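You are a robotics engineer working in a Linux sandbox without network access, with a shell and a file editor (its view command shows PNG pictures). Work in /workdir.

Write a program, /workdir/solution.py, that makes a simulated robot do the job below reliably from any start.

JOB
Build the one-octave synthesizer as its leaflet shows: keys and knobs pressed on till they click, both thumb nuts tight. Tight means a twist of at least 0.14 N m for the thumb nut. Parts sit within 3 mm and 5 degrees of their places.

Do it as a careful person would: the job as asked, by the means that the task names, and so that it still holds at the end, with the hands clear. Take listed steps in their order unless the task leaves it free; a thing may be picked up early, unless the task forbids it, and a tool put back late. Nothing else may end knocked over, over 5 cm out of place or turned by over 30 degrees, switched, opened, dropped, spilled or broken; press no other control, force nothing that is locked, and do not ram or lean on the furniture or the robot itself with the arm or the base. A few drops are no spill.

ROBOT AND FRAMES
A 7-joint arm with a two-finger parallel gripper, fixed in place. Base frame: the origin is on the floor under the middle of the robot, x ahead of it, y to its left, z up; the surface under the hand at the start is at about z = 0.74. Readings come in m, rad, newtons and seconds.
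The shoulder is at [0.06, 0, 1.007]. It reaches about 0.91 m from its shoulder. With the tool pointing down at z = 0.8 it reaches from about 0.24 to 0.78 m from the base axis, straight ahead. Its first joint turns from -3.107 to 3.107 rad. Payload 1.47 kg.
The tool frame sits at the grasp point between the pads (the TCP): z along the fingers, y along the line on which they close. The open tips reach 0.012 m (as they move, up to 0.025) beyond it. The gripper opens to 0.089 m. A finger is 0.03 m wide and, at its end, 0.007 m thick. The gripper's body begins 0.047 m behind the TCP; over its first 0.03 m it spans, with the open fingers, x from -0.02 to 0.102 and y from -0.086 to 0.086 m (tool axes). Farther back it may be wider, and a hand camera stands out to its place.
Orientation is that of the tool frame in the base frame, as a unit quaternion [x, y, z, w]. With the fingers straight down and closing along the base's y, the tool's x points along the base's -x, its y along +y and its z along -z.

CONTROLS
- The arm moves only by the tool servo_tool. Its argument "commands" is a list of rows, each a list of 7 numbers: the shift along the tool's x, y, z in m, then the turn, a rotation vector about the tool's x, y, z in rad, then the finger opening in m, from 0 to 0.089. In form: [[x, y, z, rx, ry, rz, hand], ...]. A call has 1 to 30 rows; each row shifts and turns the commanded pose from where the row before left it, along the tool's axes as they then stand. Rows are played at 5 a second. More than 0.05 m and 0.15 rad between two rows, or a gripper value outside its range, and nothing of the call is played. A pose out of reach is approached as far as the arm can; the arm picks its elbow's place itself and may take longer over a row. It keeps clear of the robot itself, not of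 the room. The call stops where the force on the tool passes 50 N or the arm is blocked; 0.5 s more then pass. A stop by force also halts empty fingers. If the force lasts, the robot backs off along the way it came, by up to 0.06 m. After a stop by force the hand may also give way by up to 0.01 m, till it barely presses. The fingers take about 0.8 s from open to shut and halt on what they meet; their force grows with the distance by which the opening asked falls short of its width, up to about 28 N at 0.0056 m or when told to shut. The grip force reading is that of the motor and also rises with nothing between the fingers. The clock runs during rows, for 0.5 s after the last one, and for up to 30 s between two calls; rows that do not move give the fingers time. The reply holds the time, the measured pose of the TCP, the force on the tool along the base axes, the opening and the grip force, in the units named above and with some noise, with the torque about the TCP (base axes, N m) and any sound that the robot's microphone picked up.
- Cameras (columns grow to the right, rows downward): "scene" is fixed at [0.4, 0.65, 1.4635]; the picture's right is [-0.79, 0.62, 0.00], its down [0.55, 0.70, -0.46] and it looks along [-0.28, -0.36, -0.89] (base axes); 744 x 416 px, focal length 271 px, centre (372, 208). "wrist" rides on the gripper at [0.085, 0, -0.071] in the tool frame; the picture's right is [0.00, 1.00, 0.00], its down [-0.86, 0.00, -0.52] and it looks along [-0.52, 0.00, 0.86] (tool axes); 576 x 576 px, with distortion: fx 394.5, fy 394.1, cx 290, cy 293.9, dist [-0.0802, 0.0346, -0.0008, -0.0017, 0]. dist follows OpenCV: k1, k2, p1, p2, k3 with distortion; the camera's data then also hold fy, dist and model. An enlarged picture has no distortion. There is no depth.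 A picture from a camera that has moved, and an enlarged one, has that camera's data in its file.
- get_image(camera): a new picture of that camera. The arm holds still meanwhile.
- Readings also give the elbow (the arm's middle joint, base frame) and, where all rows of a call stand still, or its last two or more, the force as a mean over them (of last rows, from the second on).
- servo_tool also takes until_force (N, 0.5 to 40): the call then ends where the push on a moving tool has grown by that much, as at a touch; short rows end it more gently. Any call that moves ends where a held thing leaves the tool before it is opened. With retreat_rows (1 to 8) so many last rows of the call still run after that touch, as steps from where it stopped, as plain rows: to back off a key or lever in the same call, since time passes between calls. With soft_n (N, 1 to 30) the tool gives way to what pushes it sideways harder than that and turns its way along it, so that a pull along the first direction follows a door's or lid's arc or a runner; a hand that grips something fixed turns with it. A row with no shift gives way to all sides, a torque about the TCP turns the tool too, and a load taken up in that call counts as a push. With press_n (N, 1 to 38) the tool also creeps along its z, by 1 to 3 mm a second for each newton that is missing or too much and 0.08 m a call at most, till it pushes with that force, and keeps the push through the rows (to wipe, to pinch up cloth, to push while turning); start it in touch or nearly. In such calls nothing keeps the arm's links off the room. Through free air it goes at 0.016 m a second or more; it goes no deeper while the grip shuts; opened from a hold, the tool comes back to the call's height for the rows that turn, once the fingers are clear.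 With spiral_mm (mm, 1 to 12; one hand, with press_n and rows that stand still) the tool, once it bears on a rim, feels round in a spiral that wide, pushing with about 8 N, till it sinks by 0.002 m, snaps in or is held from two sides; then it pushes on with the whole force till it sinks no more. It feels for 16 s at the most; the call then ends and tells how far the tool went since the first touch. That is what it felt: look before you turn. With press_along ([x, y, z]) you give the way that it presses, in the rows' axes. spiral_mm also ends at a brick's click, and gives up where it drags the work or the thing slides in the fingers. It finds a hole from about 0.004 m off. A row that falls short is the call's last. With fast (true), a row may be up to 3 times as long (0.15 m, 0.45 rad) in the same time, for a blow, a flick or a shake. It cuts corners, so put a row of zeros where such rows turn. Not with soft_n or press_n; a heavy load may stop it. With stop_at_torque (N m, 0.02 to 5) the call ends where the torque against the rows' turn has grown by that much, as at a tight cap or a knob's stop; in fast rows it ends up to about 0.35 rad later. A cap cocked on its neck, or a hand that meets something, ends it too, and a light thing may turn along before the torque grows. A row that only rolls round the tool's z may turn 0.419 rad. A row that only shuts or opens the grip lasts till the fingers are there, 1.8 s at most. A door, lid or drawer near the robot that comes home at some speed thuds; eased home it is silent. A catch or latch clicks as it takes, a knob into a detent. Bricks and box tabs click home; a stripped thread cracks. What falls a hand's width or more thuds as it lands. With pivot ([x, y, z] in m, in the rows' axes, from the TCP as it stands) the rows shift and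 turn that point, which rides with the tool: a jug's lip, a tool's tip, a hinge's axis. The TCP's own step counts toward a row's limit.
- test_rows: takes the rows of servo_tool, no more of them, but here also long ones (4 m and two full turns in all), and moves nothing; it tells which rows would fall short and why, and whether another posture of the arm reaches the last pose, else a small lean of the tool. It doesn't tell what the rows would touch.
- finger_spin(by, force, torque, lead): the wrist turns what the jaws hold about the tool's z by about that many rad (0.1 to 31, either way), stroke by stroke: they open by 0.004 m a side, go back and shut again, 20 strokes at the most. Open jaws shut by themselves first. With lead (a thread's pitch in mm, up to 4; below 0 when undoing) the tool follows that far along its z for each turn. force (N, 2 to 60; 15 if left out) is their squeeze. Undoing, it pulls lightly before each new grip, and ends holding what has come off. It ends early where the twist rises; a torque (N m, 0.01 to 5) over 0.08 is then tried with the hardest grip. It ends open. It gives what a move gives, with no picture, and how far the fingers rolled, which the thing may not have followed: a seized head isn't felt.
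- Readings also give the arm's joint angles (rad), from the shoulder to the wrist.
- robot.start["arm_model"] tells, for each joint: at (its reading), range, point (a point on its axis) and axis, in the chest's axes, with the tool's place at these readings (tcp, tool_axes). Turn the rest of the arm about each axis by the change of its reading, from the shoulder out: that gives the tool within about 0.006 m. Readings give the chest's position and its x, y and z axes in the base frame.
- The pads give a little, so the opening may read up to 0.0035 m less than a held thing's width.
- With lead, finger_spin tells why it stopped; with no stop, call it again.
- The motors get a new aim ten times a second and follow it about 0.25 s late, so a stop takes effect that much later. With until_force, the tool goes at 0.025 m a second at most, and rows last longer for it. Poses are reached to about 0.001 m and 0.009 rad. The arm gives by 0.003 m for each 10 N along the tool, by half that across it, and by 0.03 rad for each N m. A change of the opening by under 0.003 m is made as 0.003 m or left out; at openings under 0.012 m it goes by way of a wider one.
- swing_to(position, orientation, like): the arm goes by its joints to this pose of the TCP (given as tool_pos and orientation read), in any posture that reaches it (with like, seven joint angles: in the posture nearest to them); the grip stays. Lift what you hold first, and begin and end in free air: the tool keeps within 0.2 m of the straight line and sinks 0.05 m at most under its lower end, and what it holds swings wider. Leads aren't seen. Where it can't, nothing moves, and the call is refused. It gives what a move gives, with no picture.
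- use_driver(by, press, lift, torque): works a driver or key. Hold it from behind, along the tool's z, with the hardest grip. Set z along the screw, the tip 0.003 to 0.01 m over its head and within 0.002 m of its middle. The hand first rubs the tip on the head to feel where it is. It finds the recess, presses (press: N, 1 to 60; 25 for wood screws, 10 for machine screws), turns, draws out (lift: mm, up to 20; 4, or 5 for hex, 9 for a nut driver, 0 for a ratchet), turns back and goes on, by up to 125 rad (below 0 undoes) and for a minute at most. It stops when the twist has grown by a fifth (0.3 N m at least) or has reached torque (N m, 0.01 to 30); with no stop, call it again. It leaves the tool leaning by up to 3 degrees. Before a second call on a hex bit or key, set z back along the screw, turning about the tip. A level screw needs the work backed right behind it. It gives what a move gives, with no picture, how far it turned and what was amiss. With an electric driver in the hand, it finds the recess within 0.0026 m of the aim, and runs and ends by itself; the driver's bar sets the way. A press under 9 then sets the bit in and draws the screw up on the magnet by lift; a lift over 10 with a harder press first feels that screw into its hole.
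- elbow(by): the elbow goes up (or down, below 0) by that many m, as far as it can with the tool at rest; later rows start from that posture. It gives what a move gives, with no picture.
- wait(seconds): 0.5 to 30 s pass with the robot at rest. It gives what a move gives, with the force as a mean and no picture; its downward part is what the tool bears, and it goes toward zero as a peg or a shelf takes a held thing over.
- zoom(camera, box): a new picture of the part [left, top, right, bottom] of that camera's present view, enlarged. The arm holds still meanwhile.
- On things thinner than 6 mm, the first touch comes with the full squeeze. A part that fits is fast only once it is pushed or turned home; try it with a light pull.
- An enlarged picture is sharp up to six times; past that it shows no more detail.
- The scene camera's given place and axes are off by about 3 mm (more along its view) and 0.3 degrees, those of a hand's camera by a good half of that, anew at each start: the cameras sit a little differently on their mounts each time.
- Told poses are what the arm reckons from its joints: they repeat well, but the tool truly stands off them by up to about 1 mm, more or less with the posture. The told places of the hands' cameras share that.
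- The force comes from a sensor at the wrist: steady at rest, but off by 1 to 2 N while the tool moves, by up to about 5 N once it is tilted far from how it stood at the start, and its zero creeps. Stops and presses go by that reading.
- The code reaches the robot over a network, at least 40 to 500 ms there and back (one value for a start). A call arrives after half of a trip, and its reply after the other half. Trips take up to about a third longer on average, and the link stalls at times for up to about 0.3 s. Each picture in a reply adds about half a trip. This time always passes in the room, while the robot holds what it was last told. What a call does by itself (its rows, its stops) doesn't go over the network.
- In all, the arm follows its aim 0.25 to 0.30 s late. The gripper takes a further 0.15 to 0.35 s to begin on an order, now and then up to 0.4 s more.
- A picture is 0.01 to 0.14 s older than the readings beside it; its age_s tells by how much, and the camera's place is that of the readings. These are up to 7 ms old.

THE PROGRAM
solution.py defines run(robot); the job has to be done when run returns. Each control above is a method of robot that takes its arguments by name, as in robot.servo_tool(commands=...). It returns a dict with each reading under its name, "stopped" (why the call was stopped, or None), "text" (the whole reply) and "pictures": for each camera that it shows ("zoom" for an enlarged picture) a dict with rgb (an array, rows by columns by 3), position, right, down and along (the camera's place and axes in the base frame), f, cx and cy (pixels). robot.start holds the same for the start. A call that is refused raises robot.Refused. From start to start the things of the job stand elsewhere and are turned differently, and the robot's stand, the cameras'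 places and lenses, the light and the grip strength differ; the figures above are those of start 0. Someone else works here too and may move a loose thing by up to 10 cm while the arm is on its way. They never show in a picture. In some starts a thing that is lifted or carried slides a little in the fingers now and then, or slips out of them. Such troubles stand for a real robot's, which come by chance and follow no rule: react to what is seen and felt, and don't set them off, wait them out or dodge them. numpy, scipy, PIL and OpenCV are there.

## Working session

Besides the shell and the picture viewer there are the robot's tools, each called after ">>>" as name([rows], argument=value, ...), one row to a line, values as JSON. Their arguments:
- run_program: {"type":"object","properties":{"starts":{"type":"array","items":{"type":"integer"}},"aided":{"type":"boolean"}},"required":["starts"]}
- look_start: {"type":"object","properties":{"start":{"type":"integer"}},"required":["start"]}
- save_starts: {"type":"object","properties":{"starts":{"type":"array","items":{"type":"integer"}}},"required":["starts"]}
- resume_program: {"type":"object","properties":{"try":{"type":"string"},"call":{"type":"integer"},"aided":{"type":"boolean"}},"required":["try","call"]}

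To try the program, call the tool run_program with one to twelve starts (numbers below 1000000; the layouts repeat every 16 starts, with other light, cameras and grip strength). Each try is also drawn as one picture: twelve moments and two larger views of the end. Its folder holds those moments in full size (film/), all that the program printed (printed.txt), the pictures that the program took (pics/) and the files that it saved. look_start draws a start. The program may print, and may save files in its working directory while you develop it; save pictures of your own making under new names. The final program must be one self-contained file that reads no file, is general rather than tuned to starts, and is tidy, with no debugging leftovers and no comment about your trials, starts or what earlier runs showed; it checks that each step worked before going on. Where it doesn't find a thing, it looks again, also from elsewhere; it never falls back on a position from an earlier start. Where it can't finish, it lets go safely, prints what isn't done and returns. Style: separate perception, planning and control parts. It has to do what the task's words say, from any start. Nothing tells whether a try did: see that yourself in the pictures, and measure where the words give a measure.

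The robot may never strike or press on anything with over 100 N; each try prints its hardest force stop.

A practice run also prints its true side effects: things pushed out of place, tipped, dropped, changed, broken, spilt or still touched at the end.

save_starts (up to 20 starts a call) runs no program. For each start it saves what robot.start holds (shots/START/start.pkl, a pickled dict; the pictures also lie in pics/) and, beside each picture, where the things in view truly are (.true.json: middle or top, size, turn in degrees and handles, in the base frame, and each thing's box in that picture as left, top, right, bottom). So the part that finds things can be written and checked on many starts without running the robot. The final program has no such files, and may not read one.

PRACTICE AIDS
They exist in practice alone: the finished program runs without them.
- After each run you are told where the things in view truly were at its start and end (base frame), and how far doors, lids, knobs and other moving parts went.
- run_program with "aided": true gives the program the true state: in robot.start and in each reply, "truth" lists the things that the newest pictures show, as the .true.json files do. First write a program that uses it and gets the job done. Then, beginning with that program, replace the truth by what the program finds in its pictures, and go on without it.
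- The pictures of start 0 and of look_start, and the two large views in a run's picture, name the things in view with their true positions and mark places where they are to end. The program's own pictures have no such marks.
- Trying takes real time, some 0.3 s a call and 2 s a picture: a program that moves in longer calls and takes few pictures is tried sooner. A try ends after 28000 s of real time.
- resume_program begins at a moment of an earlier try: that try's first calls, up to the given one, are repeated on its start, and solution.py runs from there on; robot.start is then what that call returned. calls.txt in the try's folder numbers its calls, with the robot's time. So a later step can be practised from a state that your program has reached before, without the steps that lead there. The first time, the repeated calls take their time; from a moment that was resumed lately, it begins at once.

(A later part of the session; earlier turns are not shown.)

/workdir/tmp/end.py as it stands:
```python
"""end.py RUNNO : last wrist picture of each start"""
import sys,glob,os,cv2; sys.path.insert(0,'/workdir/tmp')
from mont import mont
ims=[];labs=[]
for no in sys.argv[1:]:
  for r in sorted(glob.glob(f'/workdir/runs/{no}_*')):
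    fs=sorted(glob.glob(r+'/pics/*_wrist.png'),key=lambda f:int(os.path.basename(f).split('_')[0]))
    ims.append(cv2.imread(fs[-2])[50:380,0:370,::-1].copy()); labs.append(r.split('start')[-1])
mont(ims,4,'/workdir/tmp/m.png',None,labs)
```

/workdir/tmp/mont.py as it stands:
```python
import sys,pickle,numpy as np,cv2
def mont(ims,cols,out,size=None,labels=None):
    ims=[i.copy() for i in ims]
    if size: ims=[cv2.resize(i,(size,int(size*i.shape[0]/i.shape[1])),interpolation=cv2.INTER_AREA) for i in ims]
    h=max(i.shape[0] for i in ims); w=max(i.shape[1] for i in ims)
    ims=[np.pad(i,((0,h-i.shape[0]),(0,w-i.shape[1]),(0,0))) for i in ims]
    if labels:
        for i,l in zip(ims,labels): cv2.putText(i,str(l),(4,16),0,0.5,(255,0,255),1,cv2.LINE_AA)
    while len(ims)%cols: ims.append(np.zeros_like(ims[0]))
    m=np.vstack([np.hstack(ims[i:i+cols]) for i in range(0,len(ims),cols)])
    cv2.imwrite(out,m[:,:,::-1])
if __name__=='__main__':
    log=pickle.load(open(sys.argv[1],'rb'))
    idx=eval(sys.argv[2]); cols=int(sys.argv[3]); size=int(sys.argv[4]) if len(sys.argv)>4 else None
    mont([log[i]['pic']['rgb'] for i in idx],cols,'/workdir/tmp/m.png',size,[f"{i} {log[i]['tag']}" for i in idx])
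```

>>> run_program(starts=[2096,2097,2098,2099,2100,2101,2102,2103,2104,2105,2106,2107])

```text
start 2096: the program ran to its end; ended at 1840 s after 1089 calls; force stops 0; side effects: none; picture: runs/063_start2096/film.png
truly, at the start (base frame, m): knob panel middle [0.607, 0.066, 0.746], turned -45.0 degrees; black piano key middle [0.47, 0.176, 0.746], turned 155.0 degrees; black piano key middle [0.521, 0.247, 0.746], turned -167.0 degrees; black piano key middle [0.554, 0.316, 0.746], turned -115.0 degrees; black piano key middle [0.768, 0.143, 0.746], turned 33.0 degrees; black piano key middle [0.348, 0.176, 0.746], turned -66.0 degrees; white cf piano key middle [0.062, 0.656, 0.749], turned -86.0 degrees; white dga piano key middle [0.071, 0.537, 0.749], turned 149.0 degrees; white eb piano key middle [0.188, 0.439, 0.749], turned -56.0 degrees; white cf piano key middle [-0.038, 0.544, 0.749], turned -50.0 degrees; white dga piano key middle [0.169, 0.725, 0.749], turned 49.0 degrees; white dga piano key middle [0.333, 0.592, 0.749], turned -160.0 degrees; white eb piano key middle [0.249, 0.668, 0.749], turned -51.0 degrees; white end piano key middle [0.111, 0.474, 0.749], turned -65.0 degrees; thumb nut middle [0.205, 0.294, 0.747], turned -45.0 degrees; thumb nut middle [0.182, 0.538, 0.747], turned -133.0 degrees
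truly, at the end (base frame, m): knob panel middle [0.39, 0.403, 0.781], turned -45.0 degrees; black piano key middle [0.375, 0.355, 0.77], turned -45.0 degrees; black piano key middle [0.325, 0.405, 0.77], turned -45.0 degrees; black piano key middle [0.358, 0.372, 0.77], turned -45.0 degrees; black piano key middle [0.392, 0.338, 0.77], turned -45.0 degrees; black piano key middle [0.309, 0.422, 0.77], turned -45.0 degrees; white cf piano key middle [0.285, 0.415, 0.765], turned -45.0 degrees; white dga piano key middle [0.351, 0.348, 0.765], turned -45.0 degrees; white eb piano key middle [0.318, 0.381, 0.765], turned -45.0 degrees; white cf piano key middle [0.335, 0.365, 0.765], turned -45.0 degrees; white dga piano key middle [0.368, 0.331, 0.765], turned -45.0 degrees; white dga piano key middle [0.302, 0.398, 0.765], turned -46.0 degrees; white eb piano key middle [0.384, 0.315, 0.765], turned -45.0 degrees; white end piano key middle [0.401, 0.298, 0.765], turned -45.0 degrees; thumb nut middle [0.319, 0.483, 0.794], turned -94.0 degrees; thumb nut middle [0.469, 0.332, 0.794], turned 152.0 degrees
white key 3 (E): the EB key slipped out of the fingers
The synthesizer is built.

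start 2097: the program ran to its end; ended at 1839 s after 1049 calls; force stops 0; side effects: none; picture: runs/063_start2097/film.png
truly, at the start (base frame, m): knob panel middle [0.735, -0.035, 0.746], turned 115.0 degrees; black piano key middle [0.636, -0.094, 0.746], turned 57.0 degrees; black piano key middle [0.563, -0.035, 0.746], turned -45.0 degrees; black piano key middle [0.604, 0.315, 0.746], turned 77.0 degrees; black piano key middle [0.372, 0.141, 0.746], turned -29.0 degrees; black piano key middle [0.508, 0.038, 0.746], turned 117.0 degrees; white cf piano key middle [0.48, 0.557, 0.749], turned -40.0 degrees; white dga piano key middle [0.202, 0.401, 0.749], turned -44.0 degrees; white eb piano key middle [0.257, 0.226, 0.749], turned -131.0 degrees; white cf piano key middle [0.118, 0.423, 0.749], turned 95.0 degrees; white dga piano key middle [0.323, 0.544, 0.749], turned -25.0 degrees; white dga piano key middle [0.308, 0.341, 0.749], turned -42.0 degrees; white eb piano key middle [0.19, 0.593, 0.749], turned -40.0 degrees; white end piano key middle [0.261, 0.391, 0.749], turned -52.0 degrees; thumb nut middle [0.668, 0.261, 0.747], turned -157.0 degrees; thumb nut middle [0.545, 0.379, 0.747], turned 178.0 degrees
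truly, at the end (base frame, m): knob panel middle [0.495, 0.297, 0.781], turned -45.0 degrees; black piano key middle [0.48, 0.248, 0.77], turned -45.0 degrees; black piano key middle [0.464, 0.265, 0.77], turned -45.0 degrees; black piano key middle [0.497, 0.232, 0.77], turned -45.0 degrees; black piano key middle [0.414, 0.315, 0.77], turned -45.0 degrees; black piano key middle [0.43, 0.298, 0.77], turned -45.0 degrees; white cf piano key middle [0.39, 0.308, 0.765], turned -45.0 degrees; white dga piano key middle [0.457, 0.241, 0.765], turned -45.0 degrees; white eb piano key middle [0.423, 0.275, 0.765], turned -45.0 degrees; white cf piano key middle [0.44, 0.258, 0.765], turned -45.0 degrees; white dga piano key middle [0.473, 0.225, 0.765], turned -45.0 degrees; white dga piano key middle [0.407, 0.291, 0.765], turned -45.0 degrees; white eb piano key middle [0.49, 0.208, 0.765], turned -45.0 degrees; white end piano key middle [0.506, 0.191, 0.765], turned -45.0 degrees; thumb nut middle [0.575, 0.226, 0.794], turned -168.0 degrees; thumb nut middle [0.424, 0.376, 0.794], turned 158.0 degrees
The synthesizer is built.

start 2098: the program ran to its end; ended at 2042 s after 1081 calls; force stops 0; side effects: none; picture: runs/063_start2098/film.png
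truly, at the start (base frame, m): knob panel middle [0.654, 0.128, 0.746], turned -48.0 degrees; black piano key middle [0.838, -0.001, 0.746], turned -48.0 degrees; black piano key middle [0.435, 0.163, 0.746], turned -50.0 degrees; black piano key middle [0.87, 0.218, 0.746], turned 36.0 degrees; black piano key middle [0.608, 0.001, 0.746], turned 65.0 degrees; black piano key middle [0.512, 0.04, 0.746], turned 22.0 degrees; white cf piano key middle [0.397, 0.542, 0.749], turned -23.0 degrees; white dga piano key middle [0.256, 0.505, 0.749], turned -47.0 degrees; white eb piano key middle [0.265, 0.366, 0.749], turned -46.0 degrees; white cf piano key middle [0.08, 0.492, 0.749], turned -77.0 degrees; white dga piano key middle [0.271, 0.587, 0.749], turned -41.0 degrees; white dga piano key middle [0.561, 0.399, 0.749], turned -126.0 degrees; white eb piano key middle [0.254, 0.671, 0.749], turned -45.0 degrees; white end piano key middle [0.257, 0.437, 0.749], turned -39.0 degrees; thumb nut middle [0.373, 0.25, 0.747], turned 139.0 degrees; thumb nut middle [0.276, 0.285, 0.747], turned -86.0 degrees
truly, at the end (base frame, m): knob panel middle [0.495, 0.368, 0.781], turned -45.0 degrees; black piano key middle [0.497, 0.303, 0.77], turned -45.0 degrees; black piano key middle [0.414, 0.386, 0.77], turned -45.0 degrees; black piano key middle [0.48, 0.319, 0.77], turned -45.0 degrees; black piano key middle [0.464, 0.336, 0.77], turned -45.0 degrees; black piano key middle [0.43, 0.369, 0.77], turned -45.0 degrees; white cf piano key middle [0.39, 0.379, 0.765], turned -45.0 degrees; white dga piano key middle [0.407, 0.362, 0.765], turned -45.0 degrees; white eb piano key middle [0.423, 0.345, 0.765], turned -45.0 degrees; white cf piano key middle [0.44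, 0.329, 0.765], turned -45.0 degrees; white dga piano key middle [0.457, 0.312, 0.765], turned -45.0 degrees; white dga piano key middle [0.473, 0.296, 0.765], turned -45.0 degrees; white eb piano key middle [0.49, 0.279, 0.765], turned -45.0 degrees; white end piano key middle [0.507, 0.262, 0.765], turned -45.0 degrees; thumb nut middle [0.424, 0.447, 0.794], turned 121.0 degrees; thumb nut middle [0.575, 0.297, 0.794], turned -135.0 degrees
white key 3 (E): the fingers didn't get the EB key
The synthesizer is built.

start 2099: the program ran to its end; ended at 5584 s after 2804 calls; force stops 0; side effects: oct black0 on the floor; picture: runs/063_start2099/film.png
truly, at the start (base frame, m): knob panel middle [0.58, 0.166, 0.746], turned -49.0 degrees; black piano key middle [0.262, 0.3, 0.746], turned 31.0 degrees; black piano key middle [0.569, 0.037, 0.746], turned 114.0 degrees; black piano key middle [0.809, 0.278, 0.746], turned -123.0 degrees; black piano key middle [0.703, 0.194, 0.746], turned -131.0 degrees; black piano key middle [0.708, 0.027, 0.746], turned -43.0 degrees; white cf piano key middle [0.336, 0.591, 0.749], turned -46.0 degrees; white dga piano key middle [0.135, 0.569, 0.749], turned -109.0 degrees; white eb piano key middle [0.221, 0.705, 0.749], turned -45.0 degrees; white cf piano key middle [0.055, 0.494, 0.749], turned -132.0 degrees; white dga piano key middle [0.292, 0.713, 0.749], turned -39.0 degrees; white dga piano key middle [0.373, 0.542, 0.749], turned -48.0 degrees; white eb piano key middle [0.301, 0.638, 0.749], turned -39.0 degrees; white end piano key middle [0.166, 0.427, 0.749], turned 153.0 degrees; thumb nut middle [0.407, 0.177, 0.747], turned -36.0 degrees; thumb nut middle [0.338, 0.223, 0.747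], turned 161.0 degrees
truly, at the end (base frame, m): knob panel middle [0.58, 0.166, 0.746], turned -49.0 degrees; black piano key middle [0.396, 0.405, 0.77], turned -45.0 degrees; black piano key middle [0.429, 0.372, 0.77], turned -45.0 degrees; black piano key middle [0.379, 0.422, 0.77], turned -45.0 degrees; black piano key middle [0.445, 0.355, 0.77], turned -45.0 degrees; white cf piano key middle [0.336, 0.591, 0.749], turned -46.0 degrees; white dga piano key middle [0.135, 0.569, 0.749], turned -109.0 degrees; white eb piano key middle [0.221, 0.705, 0.749], turned -45.0 degrees; white cf piano key middle [0.055, 0.494, 0.749], turned -132.0 degrees; white dga piano key middle [0.292, 0.713, 0.749], turned -39.0 degrees; white dga piano key middle [0.373, 0.542, 0.749], turned -48.0 degrees; white eb piano key middle [0.301, 0.638, 0.749], turned -39.0 degrees; white end piano key middle [0.168, 0.435, 0.749], turned 153.0 degrees; thumb nut middle [0.407, 0.177, 0.747], turned -36.0 degrees; thumb nut middle [0.338, 0.223, 0.747], turned 161.0 degrees; red knob middle [0.451, 0.086, 0.749], turned 162.0 degrees
black key 1: the black key slipped out of the fingers
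black key 1: the black key was hemmed in
black key 1: the black key isn't where it was seen
black key 1: the black key was hemmed in
black key 4: the black key isn't where it was seen
black key 5: no black key is in sight
black key 5: the black key was hemmed in
black key 5: the black key was hemmed in
black key 5: no black key is in sight
black key 5: the black key was hemmed in
black key 5: no black key can be taken
black key 5: the black key isn't where it was seen
black key 5: the black key was hemmed in
black key 5: the black key was hemmed in
black key 5: the black key isn't where it was seen
black key 5: the black key isn't where it was seen
black key 5: no black key can be taken
black key 5: the fingers didn't get the black key
black key 5: no black key can be taken
black key 5: no black key can be taken
black key 5: no black key can be taken
black key 5: the black key was hemmed in
black key 5: no black key can be taken
black key 5: no black key can be taken
black key 5: the black key isn't where it was seen
black key 5: no black key can be taken
black key 5: the black key isn't where it was seen
black key 5: the black key was hemmed in
black key 5: no black key can be taken
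black key 5: the black key isn't where it was seen
black key 5: the black key isn't where it was seen
black key 5: the black key isn't where it was seen
Gave up: the black key 5 can't be fitted
Not done: black key 5, white key 1 (C), white key 2 (D), white key 3 (E), white key 4 (F), white key 5 (G), white key 6 (A), white key 7 (B), white key 8 (C), panel, left thumb nut, right thumb nut, red knob, yellow knob, green knob, blue knob

start 2100: the program ran to its end; ended at 1958 s after 1040 calls; force stops 0; side effects: none; picture: runs/063_start2100/film.png
truly, at the start (base frame, m): knob panel middle [0.471, -0.444, 0.746], turned -92.0 degrees; black piano key middle [0.38, -0.525, 0.746], turned -108.0 degrees; black piano key middle [0.346, -0.383, 0.746], turned -162.0 degrees; black piano key middle [0.348, -0.297, 0.746], turned 102.0 degrees; black piano key middle [0.399, -0.438, 0.746], turned 176.0 degrees; black piano key middle [0.562, -0.531, 0.746], turned -30.0 degrees; white cf piano key middle [0.264, 0.007, 0.749], turned -176.0 degrees; white dga piano key middle [0.384, 0.269, 0.749], turned 66.0 degrees; white eb piano key middle [0.36, 0.009, 0.749], turned -87.0 degrees; white cf piano key middle [0.401, 0.104, 0.749], turned -92.0 degrees; white dga piano key middle [0.564, 0.157, 0.749], turned 10.0 degrees; white dga piano key middle [0.55, 0.033, 0.749], turned -98.0 degrees; white eb piano key middle [0.516, 0.266, 0.749], turned -105.0 degrees; white end piano key middle [0.443, 0.18, 0.749], turned 119.0 degrees; thumb nut middle [0.34, -0.217, 0.747], turned 142.0 degrees; thumb nut middle [0.296, -0.384, 0.747], turned 132.0 degrees
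truly, at the end (base frame, m): knob panel middle [0.51, -0.14, 0.781], turned -90.0 degrees; black piano key middle [0.465, -0.163, 0.77], turned -90.0 degrees; black piano key middle [0.466, -0.093, 0.77], turned -90.0 degrees; black piano key middle [0.466, -0.069, 0.77], turned -91.0 degrees; black piano key middle [0.466, -0.14, 0.77], turned -91.0 degrees; black piano key middle [0.465, -0.187, 0.77], turned -91.0 degrees; white cf piano key middle [0.444, -0.128, 0.765], turned -90.0 degrees; white dga piano key middle [0.444, -0.175, 0.765], turned -91.0 degrees; white eb piano key middle [0.444, -0.104, 0.765], turned -90.0 degrees; white cf piano key middle [0.444, -0.057, 0.765], turned -90.0 degrees; white dga piano key middle [0.444, -0.151, 0.765], turned -90.0 degrees; white dga piano key middle [0.444, -0.081, 0.765], turned -91.0 degrees; white eb piano key middle [0.443, -0.198, 0.765], turned -90.0 degrees; white end piano key middle [0.443, -0.222, 0.765], turned -90.0 degrees; thumb nut middle [0.517, -0.033, 0.794], turned 140.0 degrees; thumb nut middle [0.516, -0.246, 0.794], turned 149.0 degrees
The synthesizer is built.

start 2101: the program ran to its end; ended at 1936 s after 1167 calls; force stops 0; side effects: none; picture: runs/063_start2101/film.png
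truly, at the start (base frame, m): knob panel middle [0.639, 0.132, 0.746], turned -48.0 degrees; black piano key middle [0.746, 0.147, 0.746], turned 3.0 degrees; black piano key middle [0.629, 0.013, 0.746], turned -71.0 degrees; black piano key middle [0.698, -0.044, 0.746], turned -34.0 degrees; black piano key middle [0.669, 0.31, 0.746], turned 168.0 degrees; black piano key middle [0.768, 0.262, 0.746], turned -19.0 degrees; white cf piano key middle [0.208, 0.663, 0.749], turned -47.0 degrees; white dga piano key middle [0.183, 0.445, 0.749], turned -41.0 degrees; white eb piano key middle [0.325, 0.279, 0.749], turned 43.0 degrees; white cf piano key middle [0.092, 0.519, 0.749], turned -81.0 degrees; white dga piano key middle [0.358, 0.642, 0.749], turned 28.0 degrees; white dga piano key middle [0.399, 0.503, 0.749], turned -44.0 degrees; white eb piano key middle [0.32, 0.531, 0.749], turned -63.0 degrees; white end piano key middle [0.282, 0.377, 0.749], turned -46.0 degrees; thumb nut middle [0.573, 0.389, 0.747], turned 14.0 degrees; thumb nut middle [0.27, 0.43, 0.747], turned 82.0 degrees
truly, at the end (base frame, m): knob panel middle [0.495, 0.367, 0.781], turned -46.0 degrees; black piano key middle [0.464, 0.336, 0.77], turned -46.0 degrees; black piano key middle [0.414, 0.386, 0.77], turned -46.0 degrees; black piano key middle [0.496, 0.302, 0.77], turned -46.0 degrees; black piano key middle [0.431, 0.369, 0.77], turned -46.0 degrees; black piano key middle [0.48, 0.319, 0.77], turned -45.0 degrees; white cf piano key middle [0.44, 0.329, 0.765], turned -45.0 degrees; white dga piano key middle [0.456, 0.312, 0.765], turned -46.0 degrees; white eb piano key middle [0.423, 0.346, 0.765], turned -46.0 degrees; white cf piano key middle [0.391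, 0.379, 0.765], turned -45.0 degrees; white dga piano key middle [0.473, 0.295, 0.765], turned -46.0 degrees; white dga piano key middle [0.407, 0.363, 0.765], turned -46.0 degrees; white eb piano key middle [0.489, 0.279, 0.765], turned -45.0 degrees; white end piano key middle [0.506, 0.262, 0.765], turned -46.0 degrees; thumb nut middle [0.425, 0.447, 0.794], turned -7.0 degrees; thumb nut middle [0.574, 0.295, 0.794], turned 34.0 degrees
black key 3: the black key isn't where it was seen
The synthesizer is built.

start 2102: the program ran to its end; ended at 2361 s after 1377 calls; force stops 0; side effects: none; picture: runs/063_start2102/film.png
truly, at the start (base frame, m): knob panel middle [0.432, -0.351, 0.746], turned -99.0 degrees; black piano key middle [0.311, -0.136, 0.746], turned -43.0 degrees; black piano key middle [0.31, -0.317, 0.746], turned 58.0 degrees; black piano key middle [0.436, -0.573, 0.746], turned -50.0 degrees; black piano key middle [0.321, -0.423, 0.746], turned 30.0 degrees; black piano key middle [0.561, -0.412, 0.746], turned 152.0 degrees; white cf piano key middle [0.546, 0.129, 0.749], turned 95.0 degrees; white dga piano key middle [0.466, 0.281, 0.749], turned -98.0 degrees; white eb piano key middle [0.408, 0.145, 0.749], turned -161.0 degrees; white cf piano key middle [0.323, 0.242, 0.749], turned 178.0 degrees; white dga piano key middle [0.697, 0.269, 0.749], turned -166.0 degrees; white dga piano key middle [0.582, -0.016, 0.749], turned 0.0 degrees; white eb piano key middle [0.532, 0.185, 0.749], turned -86.0 degrees; white end piano key middle [0.3, 0.052, 0.749], turned -171.0 degrees; thumb nut middle [0.332, 0.152, 0.747], turned -27.0 degrees; thumb nut middle [0.61, -0.243, 0.747], turned -48.0 degrees
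truly, at the end (base frame, m): knob panel middle [0.51, -0.089, 0.781], turned -90.0 degrees; black piano key middle [0.465, -0.019, 0.77], turned -90.0 degrees; black piano key middle [0.465, -0.043, 0.77], turned -89.0 degrees; black piano key middle [0.466, -0.137, 0.77], turned -90.0 degrees; black piano key middle [0.465, -0.113, 0.77], turned -90.0 degrees; black piano key middle [0.465, -0.09, 0.77], turned -90.0 degrees; white cf piano key middle [0.444, -0.078, 0.765], turned -90.0 degrees; white dga piano key middle [0.443, -0.031, 0.765], turned -90.0 degrees; white eb piano key middle [0.443, -0.055, 0.765], turned -90.0 degrees; white cf piano key middle [0.443, -0.008, 0.765], turned -90.0 degrees; white dga piano key middle [0.444, -0.102, 0.765], turned -89.0 degrees; white dga piano key middle [0.444, -0.125, 0.765], turned -90.0 degrees; white eb piano key middle [0.444, -0.149, 0.765], turned -90.0 degrees; white end piano key middle [0.444, -0.172, 0.765], turned -90.0 degrees; thumb nut middle [0.517, -0.196, 0.794], turned -90.0 degrees; thumb nut middle [0.515, 0.017, 0.794], turned -30.0 degrees
black key 4: the black key slipped out of the fingers
black key 5: the black key slipped out of the fingers
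white key 2 (D): the DGA key slipped out of the fingers
white key 6 (A): the arm didn't get there
white key 6 (A): the arm didn't get there
white key 6 (A): the arm didn't get there
white key 6 (A): the arm didn't get there
white key 6 (A): the arm didn't get there
white key 6 (A): the arm didn't get there
white key 6 (A): the arm didn't get there
white key 6 (A): the arm didn't get there
white key 6 (A): the arm didn't get there
white key 6 (A): the arm didn't get there
white key 6 (A): the arm didn't get there
white key 6 (A): the arm didn't get there
white key 6 (A): the arm didn't get there
white key 6 (A): the arm didn't get there
white key 6 (A): the arm didn't get there
white key 6 (A): the arm didn't get there
white key 6 (A): the arm didn't get there
white key 6 (A): the arm didn't get there
white key 6 (A): the arm didn't get there
white key 6 (A): the arm didn't get there
white key 6 (A): the arm didn't get there
white key 6 (A): something is in the way on the table
white key 6 (A): something is in the way on the table
white key 6 (A): the DGA key isn't where it was seen
The synthesizer is built.

start 2103: the program ran to its end; ended at 1833 s after 1093 calls; force stops 0; side effects: none; picture: runs/063_start2103/film.png
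truly, at the start (base frame, m): knob panel middle [0.708, 0.168, 0.746], turned -52.0 degrees; black piano key middle [0.663, 0.057, 0.746], turned -144.0 degrees; black piano key middle [0.755, -0.036, 0.746], turned 139.0 degrees; black piano key middle [0.585, 0.173, 0.746], turned 58.0 degrees; black piano key middle [0.612, -0.011, 0.746], turned -117.0 degrees; black piano key middle [0.884, 0.124, 0.746], turned 71.0 degrees; white cf piano key middle [0.125, 0.565, 0.749], turned 125.0 degrees; white dga piano key middle [0.145, 0.447, 0.749], turned -144.0 degrees; white eb piano key middle [0.235, 0.692, 0.749], turned 117.0 degrees; white cf piano key middle [0.208, 0.539, 0.749], turned -48.0 degrees; white dga piano key middle [0.374, 0.727, 0.749], turned -32.0 degrees; white dga piano key middle [0.503, 0.556, 0.749], turned -143.0 degrees; white eb piano key middle [0.346, 0.562, 0.749], turned -86.0 degrees; white end piano key middle [0.248, 0.483, 0.749], turned -24.0 degrees; thumb nut middle [0.377, 0.302, 0.747], turned 177.0 degrees; thumb nut middle [0.606, 0.463, 0.747], turned -178.0 degrees
truly, at the end (base frame, m): knob panel middle [0.531, 0.404, 0.781], turned -45.0 degrees; black piano key middle [0.466, 0.405, 0.77], turned -45.0 degrees; black piano key middle [0.516, 0.355, 0.77], turned -45.0 degrees; black piano key middle [0.45, 0.422, 0.77], turned -45.0 degrees; black piano key middle [0.5, 0.372, 0.77], turned -45.0 degrees; black piano key middle [0.533, 0.339, 0.77], turned -45.0 degrees; white cf piano key middle [0.476, 0.365, 0.765], turned -45.0 degrees; white dga piano key middle [0.443, 0.398, 0.765], turned -45.0 degrees; white eb piano key middle [0.526, 0.315, 0.765], turned -45.0 degrees; white cf piano key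 middle [0.426, 0.415, 0.765], turned -45.0 degrees; white dga piano key middle [0.509, 0.332, 0.765], turned -45.0 degrees; white dga piano key middle [0.493, 0.348, 0.765], turned -45.0 degrees; white eb piano key middle [0.459, 0.382, 0.765], turned -45.0 degrees; white end piano key middle [0.542, 0.299, 0.765], turned -45.0 degrees; thumb nut middle [0.46, 0.483, 0.794], turned 156.0 degrees; thumb nut middle [0.611, 0.333, 0.794], turned 161.0 degrees
The synthesizer is built.

start 2104: the program ran to its end; ended at 2072 s after 1323 calls; force stops 0; side effects: none; picture: runs/063_start2104/film.png
truly, at the start (base frame, m): knob panel middle [0.554, 0.006, 0.746], turned -94.0 degrees; black piano key middle [0.433, -0.053, 0.746], turned -54.0 degrees; black piano key middle [0.349, 0.185, 0.746], turned 4.0 degrees; black piano key middle [0.411, -0.146, 0.746], turned 79.0 degrees; black piano key middle [0.311, -0.036, 0.746], turned -146.0 degrees; black piano key middle [0.42, 0.11, 0.746], turned -85.0 degrees; white cf piano key middle [0.571, 0.463, 0.749], turned -59.0 degrees; white dga piano key middle [0.461, 0.646, 0.749], turned 87.0 degrees; white eb piano key middle [0.39, 0.565, 0.749], turned 49.0 degrees; white cf piano key middle [0.507, 0.697, 0.749], turned 86.0 degrees; white dga piano key middle [0.424, 0.428, 0.749], turned -75.0 degrees; white dga piano key middle [0.608, 0.625, 0.749], turned 91.0 degrees; white eb piano key middle [0.625, 0.54, 0.749], turned -99.0 degrees; white end piano key middle [0.331, 0.424, 0.749], turned 8.0 degrees; thumb nut middle [0.426, 0.491, 0.747], turned -81.0 degrees; thumb nut middle [0.505, -0.173, 0.747], turned -55.0 degrees
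truly, at the end (base frame, m): knob panel middle [0.56, 0.258, 0.781], turned -91.0 degrees; black piano key middle [0.516, 0.306, 0.77], turned -90.0 degrees; black piano key middle [0.515, 0.235, 0.77], turned -90.0 degrees; black piano key middle [0.515, 0.259, 0.77], turned -91.0 degrees; black piano key middle [0.515, 0.212, 0.77], turned -91.0 degrees; black piano key middle [0.516, 0.329, 0.77], turned -91.0 degrees; white cf piano key middle [0.494, 0.341, 0.765], turned -91.0 degrees; white dga piano key middle [0.493, 0.224, 0.765], turned -91.0 degrees; white eb piano key middle [0.494, 0.294, 0.765], turned -90.0 degrees; white cf piano key middle [0.494, 0.271, 0.765], turned -90.0 degrees; white dga piano key middle [0.494, 0.318, 0.765], turned -91.0 degrees; white dga piano key middle [0.493, 0.247, 0.765], turned -90.0 degrees; white eb piano key middle [0.493, 0.2, 0.765], turned -91.0 degrees; white end piano key middle [0.493, 0.177, 0.765], turned -91.0 degrees; thumb nut middle [0.567, 0.365, 0.794], turned -173.0 degrees; thumb nut middle [0.565, 0.152, 0.794], turned -53.0 degrees
black key 2: the black key isn't where it was seen
white key 4 (F): no CF key is in sight
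The synthesizer is built.

start 2105: the program ran to its end; ended at 1846 s after 1017 calls; force stops 0; side effects: none; picture: runs/063_start2105/film.png
truly, at the start (base frame, m): knob panel middle [0.638, 0.093, 0.746], turned -44.0 degrees; black piano key middle [0.422, 0.079, 0.746], turned -129.0 degrees; black piano key middle [0.532, -0.013, 0.746], turned -88.0 degrees; black piano key middle [0.808, 0.266, 0.746], turned 93.0 degrees; black piano key middle [0.736, 0.197, 0.746], turned -55.0 degrees; black piano key middle [0.613, -0.075, 0.746], turned 59.0 degrees; white cf piano key middle [0.284, 0.474, 0.749], turned -43.0 degrees; white dga piano key middle [0.284, 0.182, 0.749], turned -130.0 degrees; white eb piano key middle [0.199, 0.305, 0.749], turned 75.0 degrees; white cf piano key middle [0.146, 0.443, 0.749], turned -39.0 degrees; white dga piano key middle [0.24, 0.615, 0.749], turned 112.0 degrees; white dga piano key middle [0.338, 0.44, 0.749], turned 127.0 degrees; white eb piano key middle [0.278, 0.542, 0.749], turned -46.0 degrees; white end piano key middle [0.095, 0.518, 0.749], turned -5.0 degrees; thumb nut middle [0.322, 0.241, 0.747], turned -95.0 degrees; thumb nut middle [0.408, 0.032, 0.747], turned -28.0 degrees
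truly, at the end (base frame, m): knob panel middle [0.46, 0.331, 0.781], turned -45.0 degrees; black piano key middle [0.379, 0.35, 0.77], turned -45.0 degrees; black piano key middle [0.395, 0.334, 0.77], turned -46.0 degrees; black piano key middle [0.461, 0.267, 0.77], turned -45.0 degrees; black piano key middle [0.445, 0.283, 0.77], turned -46.0 degrees; black piano key middle [0.428, 0.3, 0.77], turned -46.0 degrees; white cf piano key middle [0.355, 0.343, 0.765], turned -46.0 degrees; white dga piano key middle [0.421, 0.277, 0.765], turned -46.0 degrees; white eb piano key middle [0.388, 0.31, 0.765], turned -45.0 degrees; white cf piano key middle [0.404, 0.293, 0.765], turned -45.0 degrees; white dga piano key middle [0.437, 0.26, 0.765], turned -46.0 degrees; white dga piano key middle [0.371, 0.327, 0.765], turned -45.0 degrees; white eb piano key middle [0.454, 0.243, 0.765], turned -45.0 degrees; white end piano key middle [0.47, 0.226, 0.765], turned -46.0 degrees; thumb nut middle [0.389, 0.412, 0.794], turned -113.0 degrees; thumb nut middle [0.539, 0.26, 0.794], turned -18.0 degrees
The synthesizer is built.

start 2106: the program ran to its end; ended at 1820 s after 974 calls; force stops 0; side effects: none; picture: runs/063_start2106/film.png
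truly, at the start (base frame, m): knob panel middle [0.659, 0.104, 0.746], turned 68.0 degrees; black piano key middle [0.471, 0.432, 0.746], turned 83.0 degrees; black piano key middle [0.691, -0.032, 0.746], turned 138.0 degrees; black piano key middle [0.791, -0.017, 0.746], turned 158.0 degrees; black piano key middle [0.736, -0.113, 0.746], turned 134.0 degrees; black piano key middle [0.555, -0.09, 0.746], turned 63.0 degrees; white cf piano key middle [0.357, 0.419, 0.749], turned -42.0 degrees; white dga piano key middle [0.253, 0.415, 0.749], turned -36.0 degrees; white eb piano key middle [0.242, 0.273, 0.749], turned 63.0 degrees; white cf piano key middle [0.287, 0.661, 0.749], turned -45.0 degrees; white dga piano key middle [0.406, 0.649, 0.749], turned -27.0 degrees; white dga piano key middle [0.227, 0.545, 0.749], turned 3.0 degrees; white eb piano key middle [0.142, 0.458, 0.749], turned -10.0 degrees; white end piano key middle [0.404, 0.524, 0.749], turned -135.0 degrees; thumb nut middle [0.337, 0.19, 0.747], turned -58.0 degrees; thumb nut middle [0.5, 0.006, 0.747], turned -88.0 degrees
truly, at the end (base frame, m): knob panel middle [0.496, 0.298, 0.781], turned -45.0 degrees; black piano key middle [0.498, 0.233, 0.77], turned -45.0 degrees; black piano key middle [0.431, 0.299, 0.77], turned -45.0 degrees; black piano key middle [0.464, 0.266, 0.77], turned -45.0 degrees; black piano key middle [0.481, 0.249, 0.77], turned -45.0 degrees; black piano key middle [0.414, 0.316, 0.77], turned -45.0 degrees; white cf piano key middle [0.391, 0.309, 0.765], turned -45.0 degrees; white dga piano key middle [0.407, 0.292, 0.765], turned -45.0 degrees; white eb piano key middle [0.424, 0.276, 0.765], turned -45.0 degrees; white cf piano key middle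 [0.441, 0.259, 0.765], turned -45.0 degrees; white dga piano key middle [0.474, 0.226, 0.765], turned -45.0 degrees; white dga piano key middle [0.457, 0.242, 0.765], turned -45.0 degrees; white eb piano key middle [0.49, 0.209, 0.765], turned -45.0 degrees; white end piano key middle [0.507, 0.192, 0.765], turned -45.0 degrees; thumb nut middle [0.425, 0.377, 0.794], turned -73.0 degrees; thumb nut middle [0.575, 0.226, 0.794], turned -74.0 degrees
The synthesizer is built.

start 2107: the program ran to its end; ended at 1773 s after 1082 calls; force stops 0; side effects: none; picture: runs/063_start2107/film.png
truly, at the start (base frame, m): knob panel middle [0.634, 0.075, 0.746], turned 131.0 degrees; black piano key middle [0.407, 0.104, 0.746], turned 159.0 degrees; black piano key middle [0.508, 0.111, 0.746], turned -126.0 degrees; black piano key middle [0.605, 0.21, 0.746], turned 75.0 degrees; black piano key middle [0.821, 0.125, 0.746], turned 105.0 degrees; black piano key middle [0.692, 0.13, 0.746], turned -142.0 degrees; white cf piano key middle [0.307, 0.483, 0.749], turned -41.0 degrees; white dga piano key middle [0.19, 0.439, 0.749], turned -47.0 degrees; white eb piano key middle [0.289, 0.221, 0.749], turned -163.0 degrees; white cf piano key middle [0.111, 0.476, 0.749], turned 105.0 degrees; white dga piano key middle [0.219, 0.643, 0.749], turned 90.0 degrees; white dga piano key middle [0.351, 0.452, 0.749], turned -37.0 degrees; white eb piano key middle [0.287, 0.564, 0.749], turned 164.0 degrees; white end piano key middle [0.193, 0.381, 0.749], turned -45.0 degrees; thumb nut middle [0.105, 0.359, 0.747], turned 75.0 degrees; thumb nut middle [0.279, 0.393, 0.747], turned 120.0 degrees
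truly, at the end (base frame, m): knob panel middle [0.46, 0.332, 0.781], turned -46.0 degrees; black piano key middle [0.379, 0.351, 0.77], turned -46.0 degrees; black piano key middle [0.395, 0.334, 0.77], turned -45.0 degrees; black piano key middle [0.444, 0.283, 0.77], turned -46.0 degrees; black piano key middle [0.461, 0.267, 0.77], turned -45.0 degrees; black piano key middle [0.428, 0.3, 0.77], turned -46.0 degrees; white cf piano key middle [0.355, 0.344, 0.765], turned -46.0 degrees; white dga piano key middle [0.421, 0.277, 0.765], turned -46.0 degrees; white eb piano key middle [0.388, 0.31, 0.765], turned -45.0 degrees; white cf piano key middle [0.404, 0.294, 0.765], turned -46.0 degrees; white dga piano key middle [0.437, 0.26, 0.765], turned -46.0 degrees; white dga piano key middle [0.371, 0.327, 0.765], turned -46.0 degrees; white eb piano key middle [0.454, 0.243, 0.765], turned -46.0 degrees; white end piano key middle [0.47, 0.226, 0.765], turned -46.0 degrees; thumb nut middle [0.539, 0.26, 0.794], turned -4.0 degrees; thumb nut middle [0.39, 0.412, 0.794], turned 81.0 degrees
white key 1 (C): the fingers didn't get the CF key
red knob: there is no free way
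The synthesizer is built.
```

```bash
cd /workdir && python3 tmp/end.py 063 && head -120 runs/063_start2099/calls.txt | cut -c1-170; ls runs/063_start2099 runs/063_start2099/film; cat tmp/pp.py
```

```text
1 1.5 s servo_tool
2 2.7 s servo_tool
3 6.2 s swing_to
4 7.6 s wait
5 8.0 s get_image
6 10.1 s swing_to
7 11.5 s wait
8 11.8 s get_image
9 13.8 s swing_to
10 15.1 s wait
11 15.5 s get_image
12 17.4 s swing_to
13 18.8 s wait
14 19.1 s get_image
15 21.1 s swing_to
16 22.5 s wait
17 22.8 s get_image
18 25.5 s swing_to
19 26.9 s wait
20 27.3 s get_image
21 38.8 s swing_to
22 40.2 s wait
23 40.5 s get_image
24 44.4 s swing_to
25 45.9 s wait
26 46.3 s get_image
27 48.2 s swing_to
28 49.6 s wait
29 49.9 s get_image
30 53.7 s swing_to
31 55.1 s wait
32 55.4 s get_image
33 58.7 s swing_to
34 60.0 s wait
35 60.3 s get_image
36 62.7 s swing_to
37 64.1 s wait
38 64.4 s get_image
39 71.7 s swing_to
40 73.0 s wait
41 73.4 s get_image
42 75.2 s swing_to
43 76.5 s wait
44 76.9 s get_image
45 79.3 s swing_to
46 80.7 s wait
47 81.1 s get_image
48 83.0 s swing_to
49 84.5 s wait
50 84.9 s get_image
51 88.4 s swing_to
52 89.8 s wait
53 90.2 s get_image
54 91.9 s swing_to
55 93.3 s wait
56 93.8 s get_image
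57 95.5 s swing_to
58 96.9 s wait
59 97.2 s get_image
60 99.9 s swing_to
61 101.2 s wait
62 101.6 s get_image
63 103.2 s swing_to
64 104.6 s wait
65 105.0 s get_image
66 106.8 s swing_to
67 108.2 s wait
68 108.5 s get_image
69 131.1 s servo_tool
70 133.9 s swing_to
71 135.4 s wait
72 135.7 s get_image
73 139.0 s servo_tool
74 141.2 s servo_tool
75 143.4 s servo_tool
76 144.5 s servo_tool
77 146.0 s wait
78 146.4 s get_image
79 148.0 s servo_tool
80 150.1 s servo_tool
81 152.0 s wait
82 154.1 s servo_tool
83 155.5 s servo_tool
84 158.4 s swing_to
85 159.8 s wait
86 160.1 s get_image
87 161.8 s swing_to
88 163.2 s wait
89 163.5 s get_image
90 166.4 s swing_to
91 167.8 s wait
92 168.1 s get_image
93 169.8 s swing_to
94 171.2 s wait
95 171.6 s get_image
96 184.7 s swing_to
97 186.1 s wait
98 186.4 s get_image
99 188.1 s swing_to
100 189.5 s wait
101 189.8 s get_image
102 191.5 s swing_to
103 192.9 s wait
104 193.2 s get_image
105 195.7 s swing_to
106 197.0 s wait
107 197.4 s get_image
108 199.1 s swing_to
109 200.5 s wait
110 201.0 s get_image
111 202.6 s swing_to
112 204.0 s wait
113 204.4 s get_image
114 207.2 s swing_to
115 208.6 s wait
116 209.0 s get_image
117 210.8 s swing_to
118 212.2 s wait
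119 212.5 s get_image
120 215.0 s swing_to
runs/063_start2099:
calls.txt
film
film.png
pics
printed.txt
solution.py

runs/063_start2099/film:
00_0s.png
01_83s.png
02_207s.png
03_473s.png
04_1032s.png
05_1439s.png
06_1772s.png
07_2456s.png
08_3353s.png
09_4130s.png
10_4846s.png
11_5584s.png
"""pp.py cols size crop run:a:b ... : montage of a final run's wrist pictures between two call numbers"""
import sys,glob,os,cv2,numpy as np
cols,size=int(sys.argv[1]),int(sys.argv[2]); crop=[int(v) for v in sys.argv[3].split(',')]
ims=[]
for a in sys.argv[4:]:
    run,lo,hi=a.split(':')[:3]; st=int((a.split(':')+['1'])[3])
    fs=sorted(glob.glob(f'/workdir/runs/{run}/pics/*_wrist.png'),key=lambda f:int(os.path.basename(f).split('_')[0]))
    fs=[f for f in fs if int(lo)<=int(os.path.basename(f).split('_')[0])<=int(hi)][::st]
    for f in fs:
        im=cv2.imread(f)[crop[1]:crop[3],crop[0]:crop[2]]; im=cv2.resize(im,(size,int(size*im.shape[0]/im.shape[1])),interpolation=cv2.INTER_AREA)
        cv2.putText(im,run[-4:]+' '+os.path.basename(f).split('_')[0],(4,16),0,0.5,(0,255,255),1); ims.append(im)
while len(ims)%cols: ims.append(ims[0]*0)
cv2.imwrite('/workdir/tmp/m.png',np.vstack([np.hstack(ims[i:i+cols]) for i in range(0,len(ims),cols)]))
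```

View /workdir/tmp/m.png

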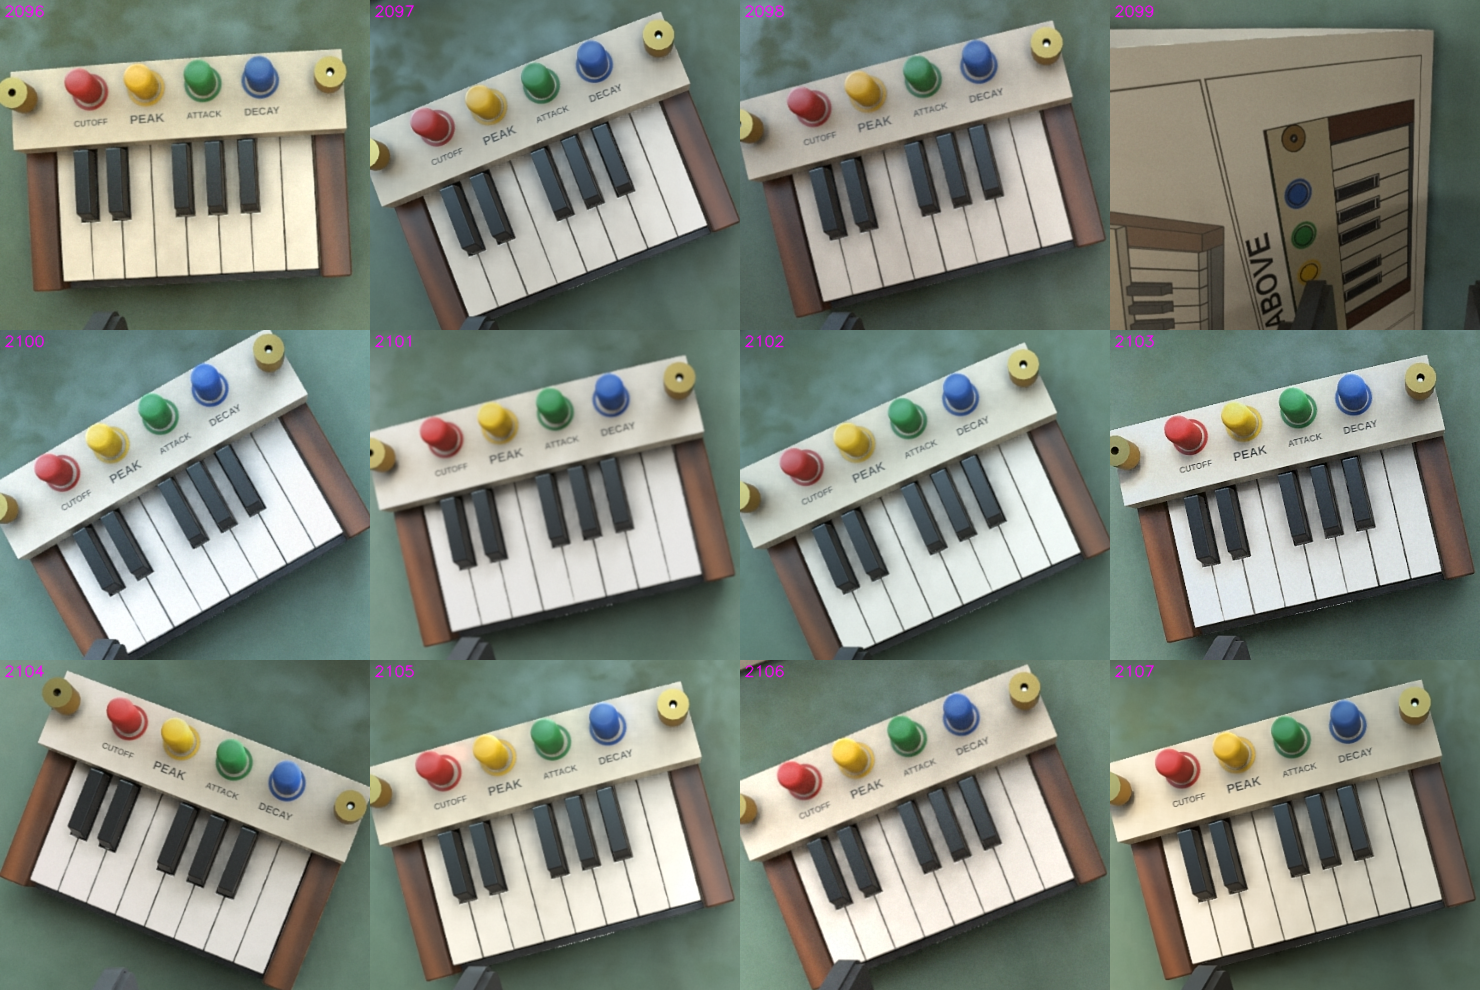

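```bash
cd /workdir && ls runs/063_start2099/pics | grep png | sort -n | sed -n 20,36p; python3 tmp/pp.py 3 400 0,0,576,576 063_start2099:23:31; grep -n "def \|^class " src/g_job.py src/f_control.py src/e_plan.py
```

```text
069_wrist.png
073_wrist.png
077_wrist.png
080_wrist.png
084_wrist.png
089_wrist.png
096_wrist.png
106_wrist.png
110_wrist.png
113_wrist.png
116_wrist.png
120_wrist.png
123_wrist.png
126_wrist.png
130_wrist.png
133_wrist.png
136_wrist.png
src/g_job.py:11:class Job:
src/g_job.py:12:    def __init__(self, robot):
src/g_job.py:22:    def needed(self):
src/g_job.py:29:    def obstacles(self):
src/g_job.py:32:    def travel(self, goal):
src/g_job.py:57:    def look_from(self, tools):
src/g_job.py:69:    def above(self, point, distance, veer=0.0):
src/g_job.py:72:    def either_side(self, point, distance, veer=0.0):
src/g_job.py:77:    def find_case(self):
src/g_job.py:98:    def calibrate_camera(self):
src/g_job.py:109:    def take_portraits(self):
src/g_job.py:116:    def take_stock(self, tools, caution=1.0):
src/g_job.py:120:    def survey(self, distance, veer, caution=1.0):
src/g_job.py:133:    def miss(self, thing, reason):
src/g_job.py:139:    def inspect(self, thing, grasp):
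src/g_job.py:156:    def slide_free(self, thing, touch):
src/g_job.py:168:    def pick(self, thing, grasp):
src/g_job.py:194:    def see_gripped(self, thing, grasp):
src/g_job.py:208:    def put_down(self):
src/g_job.py:228:    def overturn(self):
src/g_job.py:246:    def see_held(self, view):
src/g_job.py:256:    def see_case(self, view, reach):
src/g_job.py:264:    def over_place(self, step, height):
src/g_job.py:275:    def underside(self):
src/g_job.py:281:    def lower_into_place(self, step):
src/g_job.py:310:    def touch(self, step):
src/g_job.py:322:    def press_home(self, step):
src/g_job.py:339:    def tighten(self, step):
src/g_job.py:354:    def fit_part(self, step):
src/g_job.py:363:    def fell_into_place(self, step):
src/g_job.py:378:    def recover(self, setback, attempt):
src/g_job.py:396:    def carry_out(self, step):
src/g_job.py:425:    def build(self):
src/g_job.py:439:    def stand_clear(self):
src/g_job.py:454:def run(robot):
src/f_control.py:5:class Setback(Exception):
src/f_control.py:8:    def __init__(self, reason, place=None, lost=None):
src/f_control.py:13:class Failure(Exception):
src/f_control.py:17:class Arm:
src/f_control.py:20:    def __init__(self, robot):
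src/f_control.py:30:    def pose(self):
src/f_control.py:36:    def joints(self):
src/f_control.py:40:    def width(self):
src/f_control.py:43:    def _note(self, reading):
src/f_control.py:54:    def _check_hold(self):
src/f_control.py:61:    def _rows(self, start, end, step):
src/f_control.py:67:    def move(self, *poses, step=0.04, guard=None, soft=None):
src/f_control.py:81:    def rise(self, height, guard=None):
src/f_control.py:84:    def settle(self, pose, guard=None):
src/f_control.py:94:    def swing(self, pose, joints):
src/f_control.py:110:    def feel_for_hole(self):
src/f_control.py:116:    def grip(self, opening):
src/f_control.py:121:    def squeeze(self, least):
src/f_control.py:128:    def drag(self, way):
src/f_control.py:134:    def release(self, slack):
src/f_control.py:138:    def spin(self, torque, pitch):
src/f_control.py:147:    def look(self):
src/e_plan.py:10:class Kinematics:
src/e_plan.py:15:    def __init__(self, start):
src/e_plan.py:26:    def forward(self, joints):
src/e_plan.py:37:    def bearing(self, point):
src/e_plan.py:40:    def polar(self, radius, bearing, height=0.0):
src/e_plan.py:43:    def radius(self, point):
src/e_plan.py:46:    def follow(self, joints, pose):
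src/e_plan.py:59:    def solve(self, pose):
src/e_plan.py:73:    def allows(self, joints):
src/e_plan.py:78:def clearance(movers, obstacles, far=0.03):
src/e_plan.py:89:def lowest(things):
src/e_plan.py:94:def fall_hazard(path, table):
src/e_plan.py:101:def carried(tool, opening, held):
src/e_plan.py:107:class Grasp:
src/e_plan.py:118:    def least_width(self):
src/e_plan.py:122:    def pose(self, thing):
src/e_plan.py:125:    def turned(self, thing, share=1.0):
src/e_plan.py:129:def pinch(thing, tips, **details):
src/e_plan.py:143:def lifted(tool, height):
src/e_plan.py:148:def short_of(tool):
src/e_plan.py:153:def unrolled(tool):
src/e_plan.py:160:def pitch_of(tool):
src/e_plan.py:164:def level_directions(thing):
src/e_plan.py:172:def fitting_grasps(thing):
src/e_plan.py:179:def next_rests(thing):
src/e_plan.py:189:def righting_grasps(thing):
src/e_plan.py:206:def overturning_grasps(thing):
src/e_plan.py:217:def panel_grasps(thing):
src/e_plan.py:236:def moving_grasps(thing):
src/e_plan.py:264:def touches(thing):
src/e_plan.py:278:class Overturn:
src/e_plan.py:284:    def __init__(self, tool, held):
src/e_plan.py:290:        def turned(by, height):
src/e_plan.py:300:class Planner:
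src/e_plan.py:303:    def __init__(self, kinematics, camera):
src/e_plan.py:308:    def posture(self, tool, obstacles):
src/e_plan.py:315:    def _accessible(self, tool, obstacles):
src/e_plan.py:320:    def _arm_is_free(self, joints, obstacles):
src/e_plan.py:325:    def _awkwardness(self, tool):
src/e_plan.py:330:    def has_room(thing, grasp, obstacles, room):
src/e_plan.py:337:    def _first_feasible(self, thing, grasps, obstacles, room):
src/e_plan.py:349:    def useful_grasp(self, thing, obstacles, room=0.003):
src/e_plan.py:359:    def moving_grasp(self, thing, obstacles):
src/e_plan.py:364:    def sliding_touch(self, thing, world):
src/e_plan.py:370:        def cost(way):
src/e_plan.py:386:    def next_pick(self, world, kind):
src/e_plan.py:418:    def set_down(self, world, held, up, tool_now):
src/e_plan.py:427:        def cost(spot):
src/e_plan.py:451:    def _has_room_for(self, way, world):
src/e_plan.py:463:    def _gentlest(tool, held, opening):
src/e_plan.py:471:    def viewpoint(self, point, distance, yaw, pitch, obstacles):
src/e_plan.py:479:    def overhead(self, point, distance, obstacles, veer=0.0):
src/e_plan.py:488:    def route(self, joints, start, goal, opening, held, world):
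src/e_plan.py:495:        def raised(tool, height):
src/e_plan.py:498:        def drawn_in(tool):
src/e_plan.py:502:        def over(spot):
src/e_plan.py:505:        def routes(detours):
src/e_plan.py:513:        def is_free(stops):
src/e_plan.py:516:        def hazard(stops):
src/e_plan.py:530:    def _straightened(self, stops, held):
src/e_plan.py:544:    def _swing_is_free(self, start, end, opening, held, obstacles):
```

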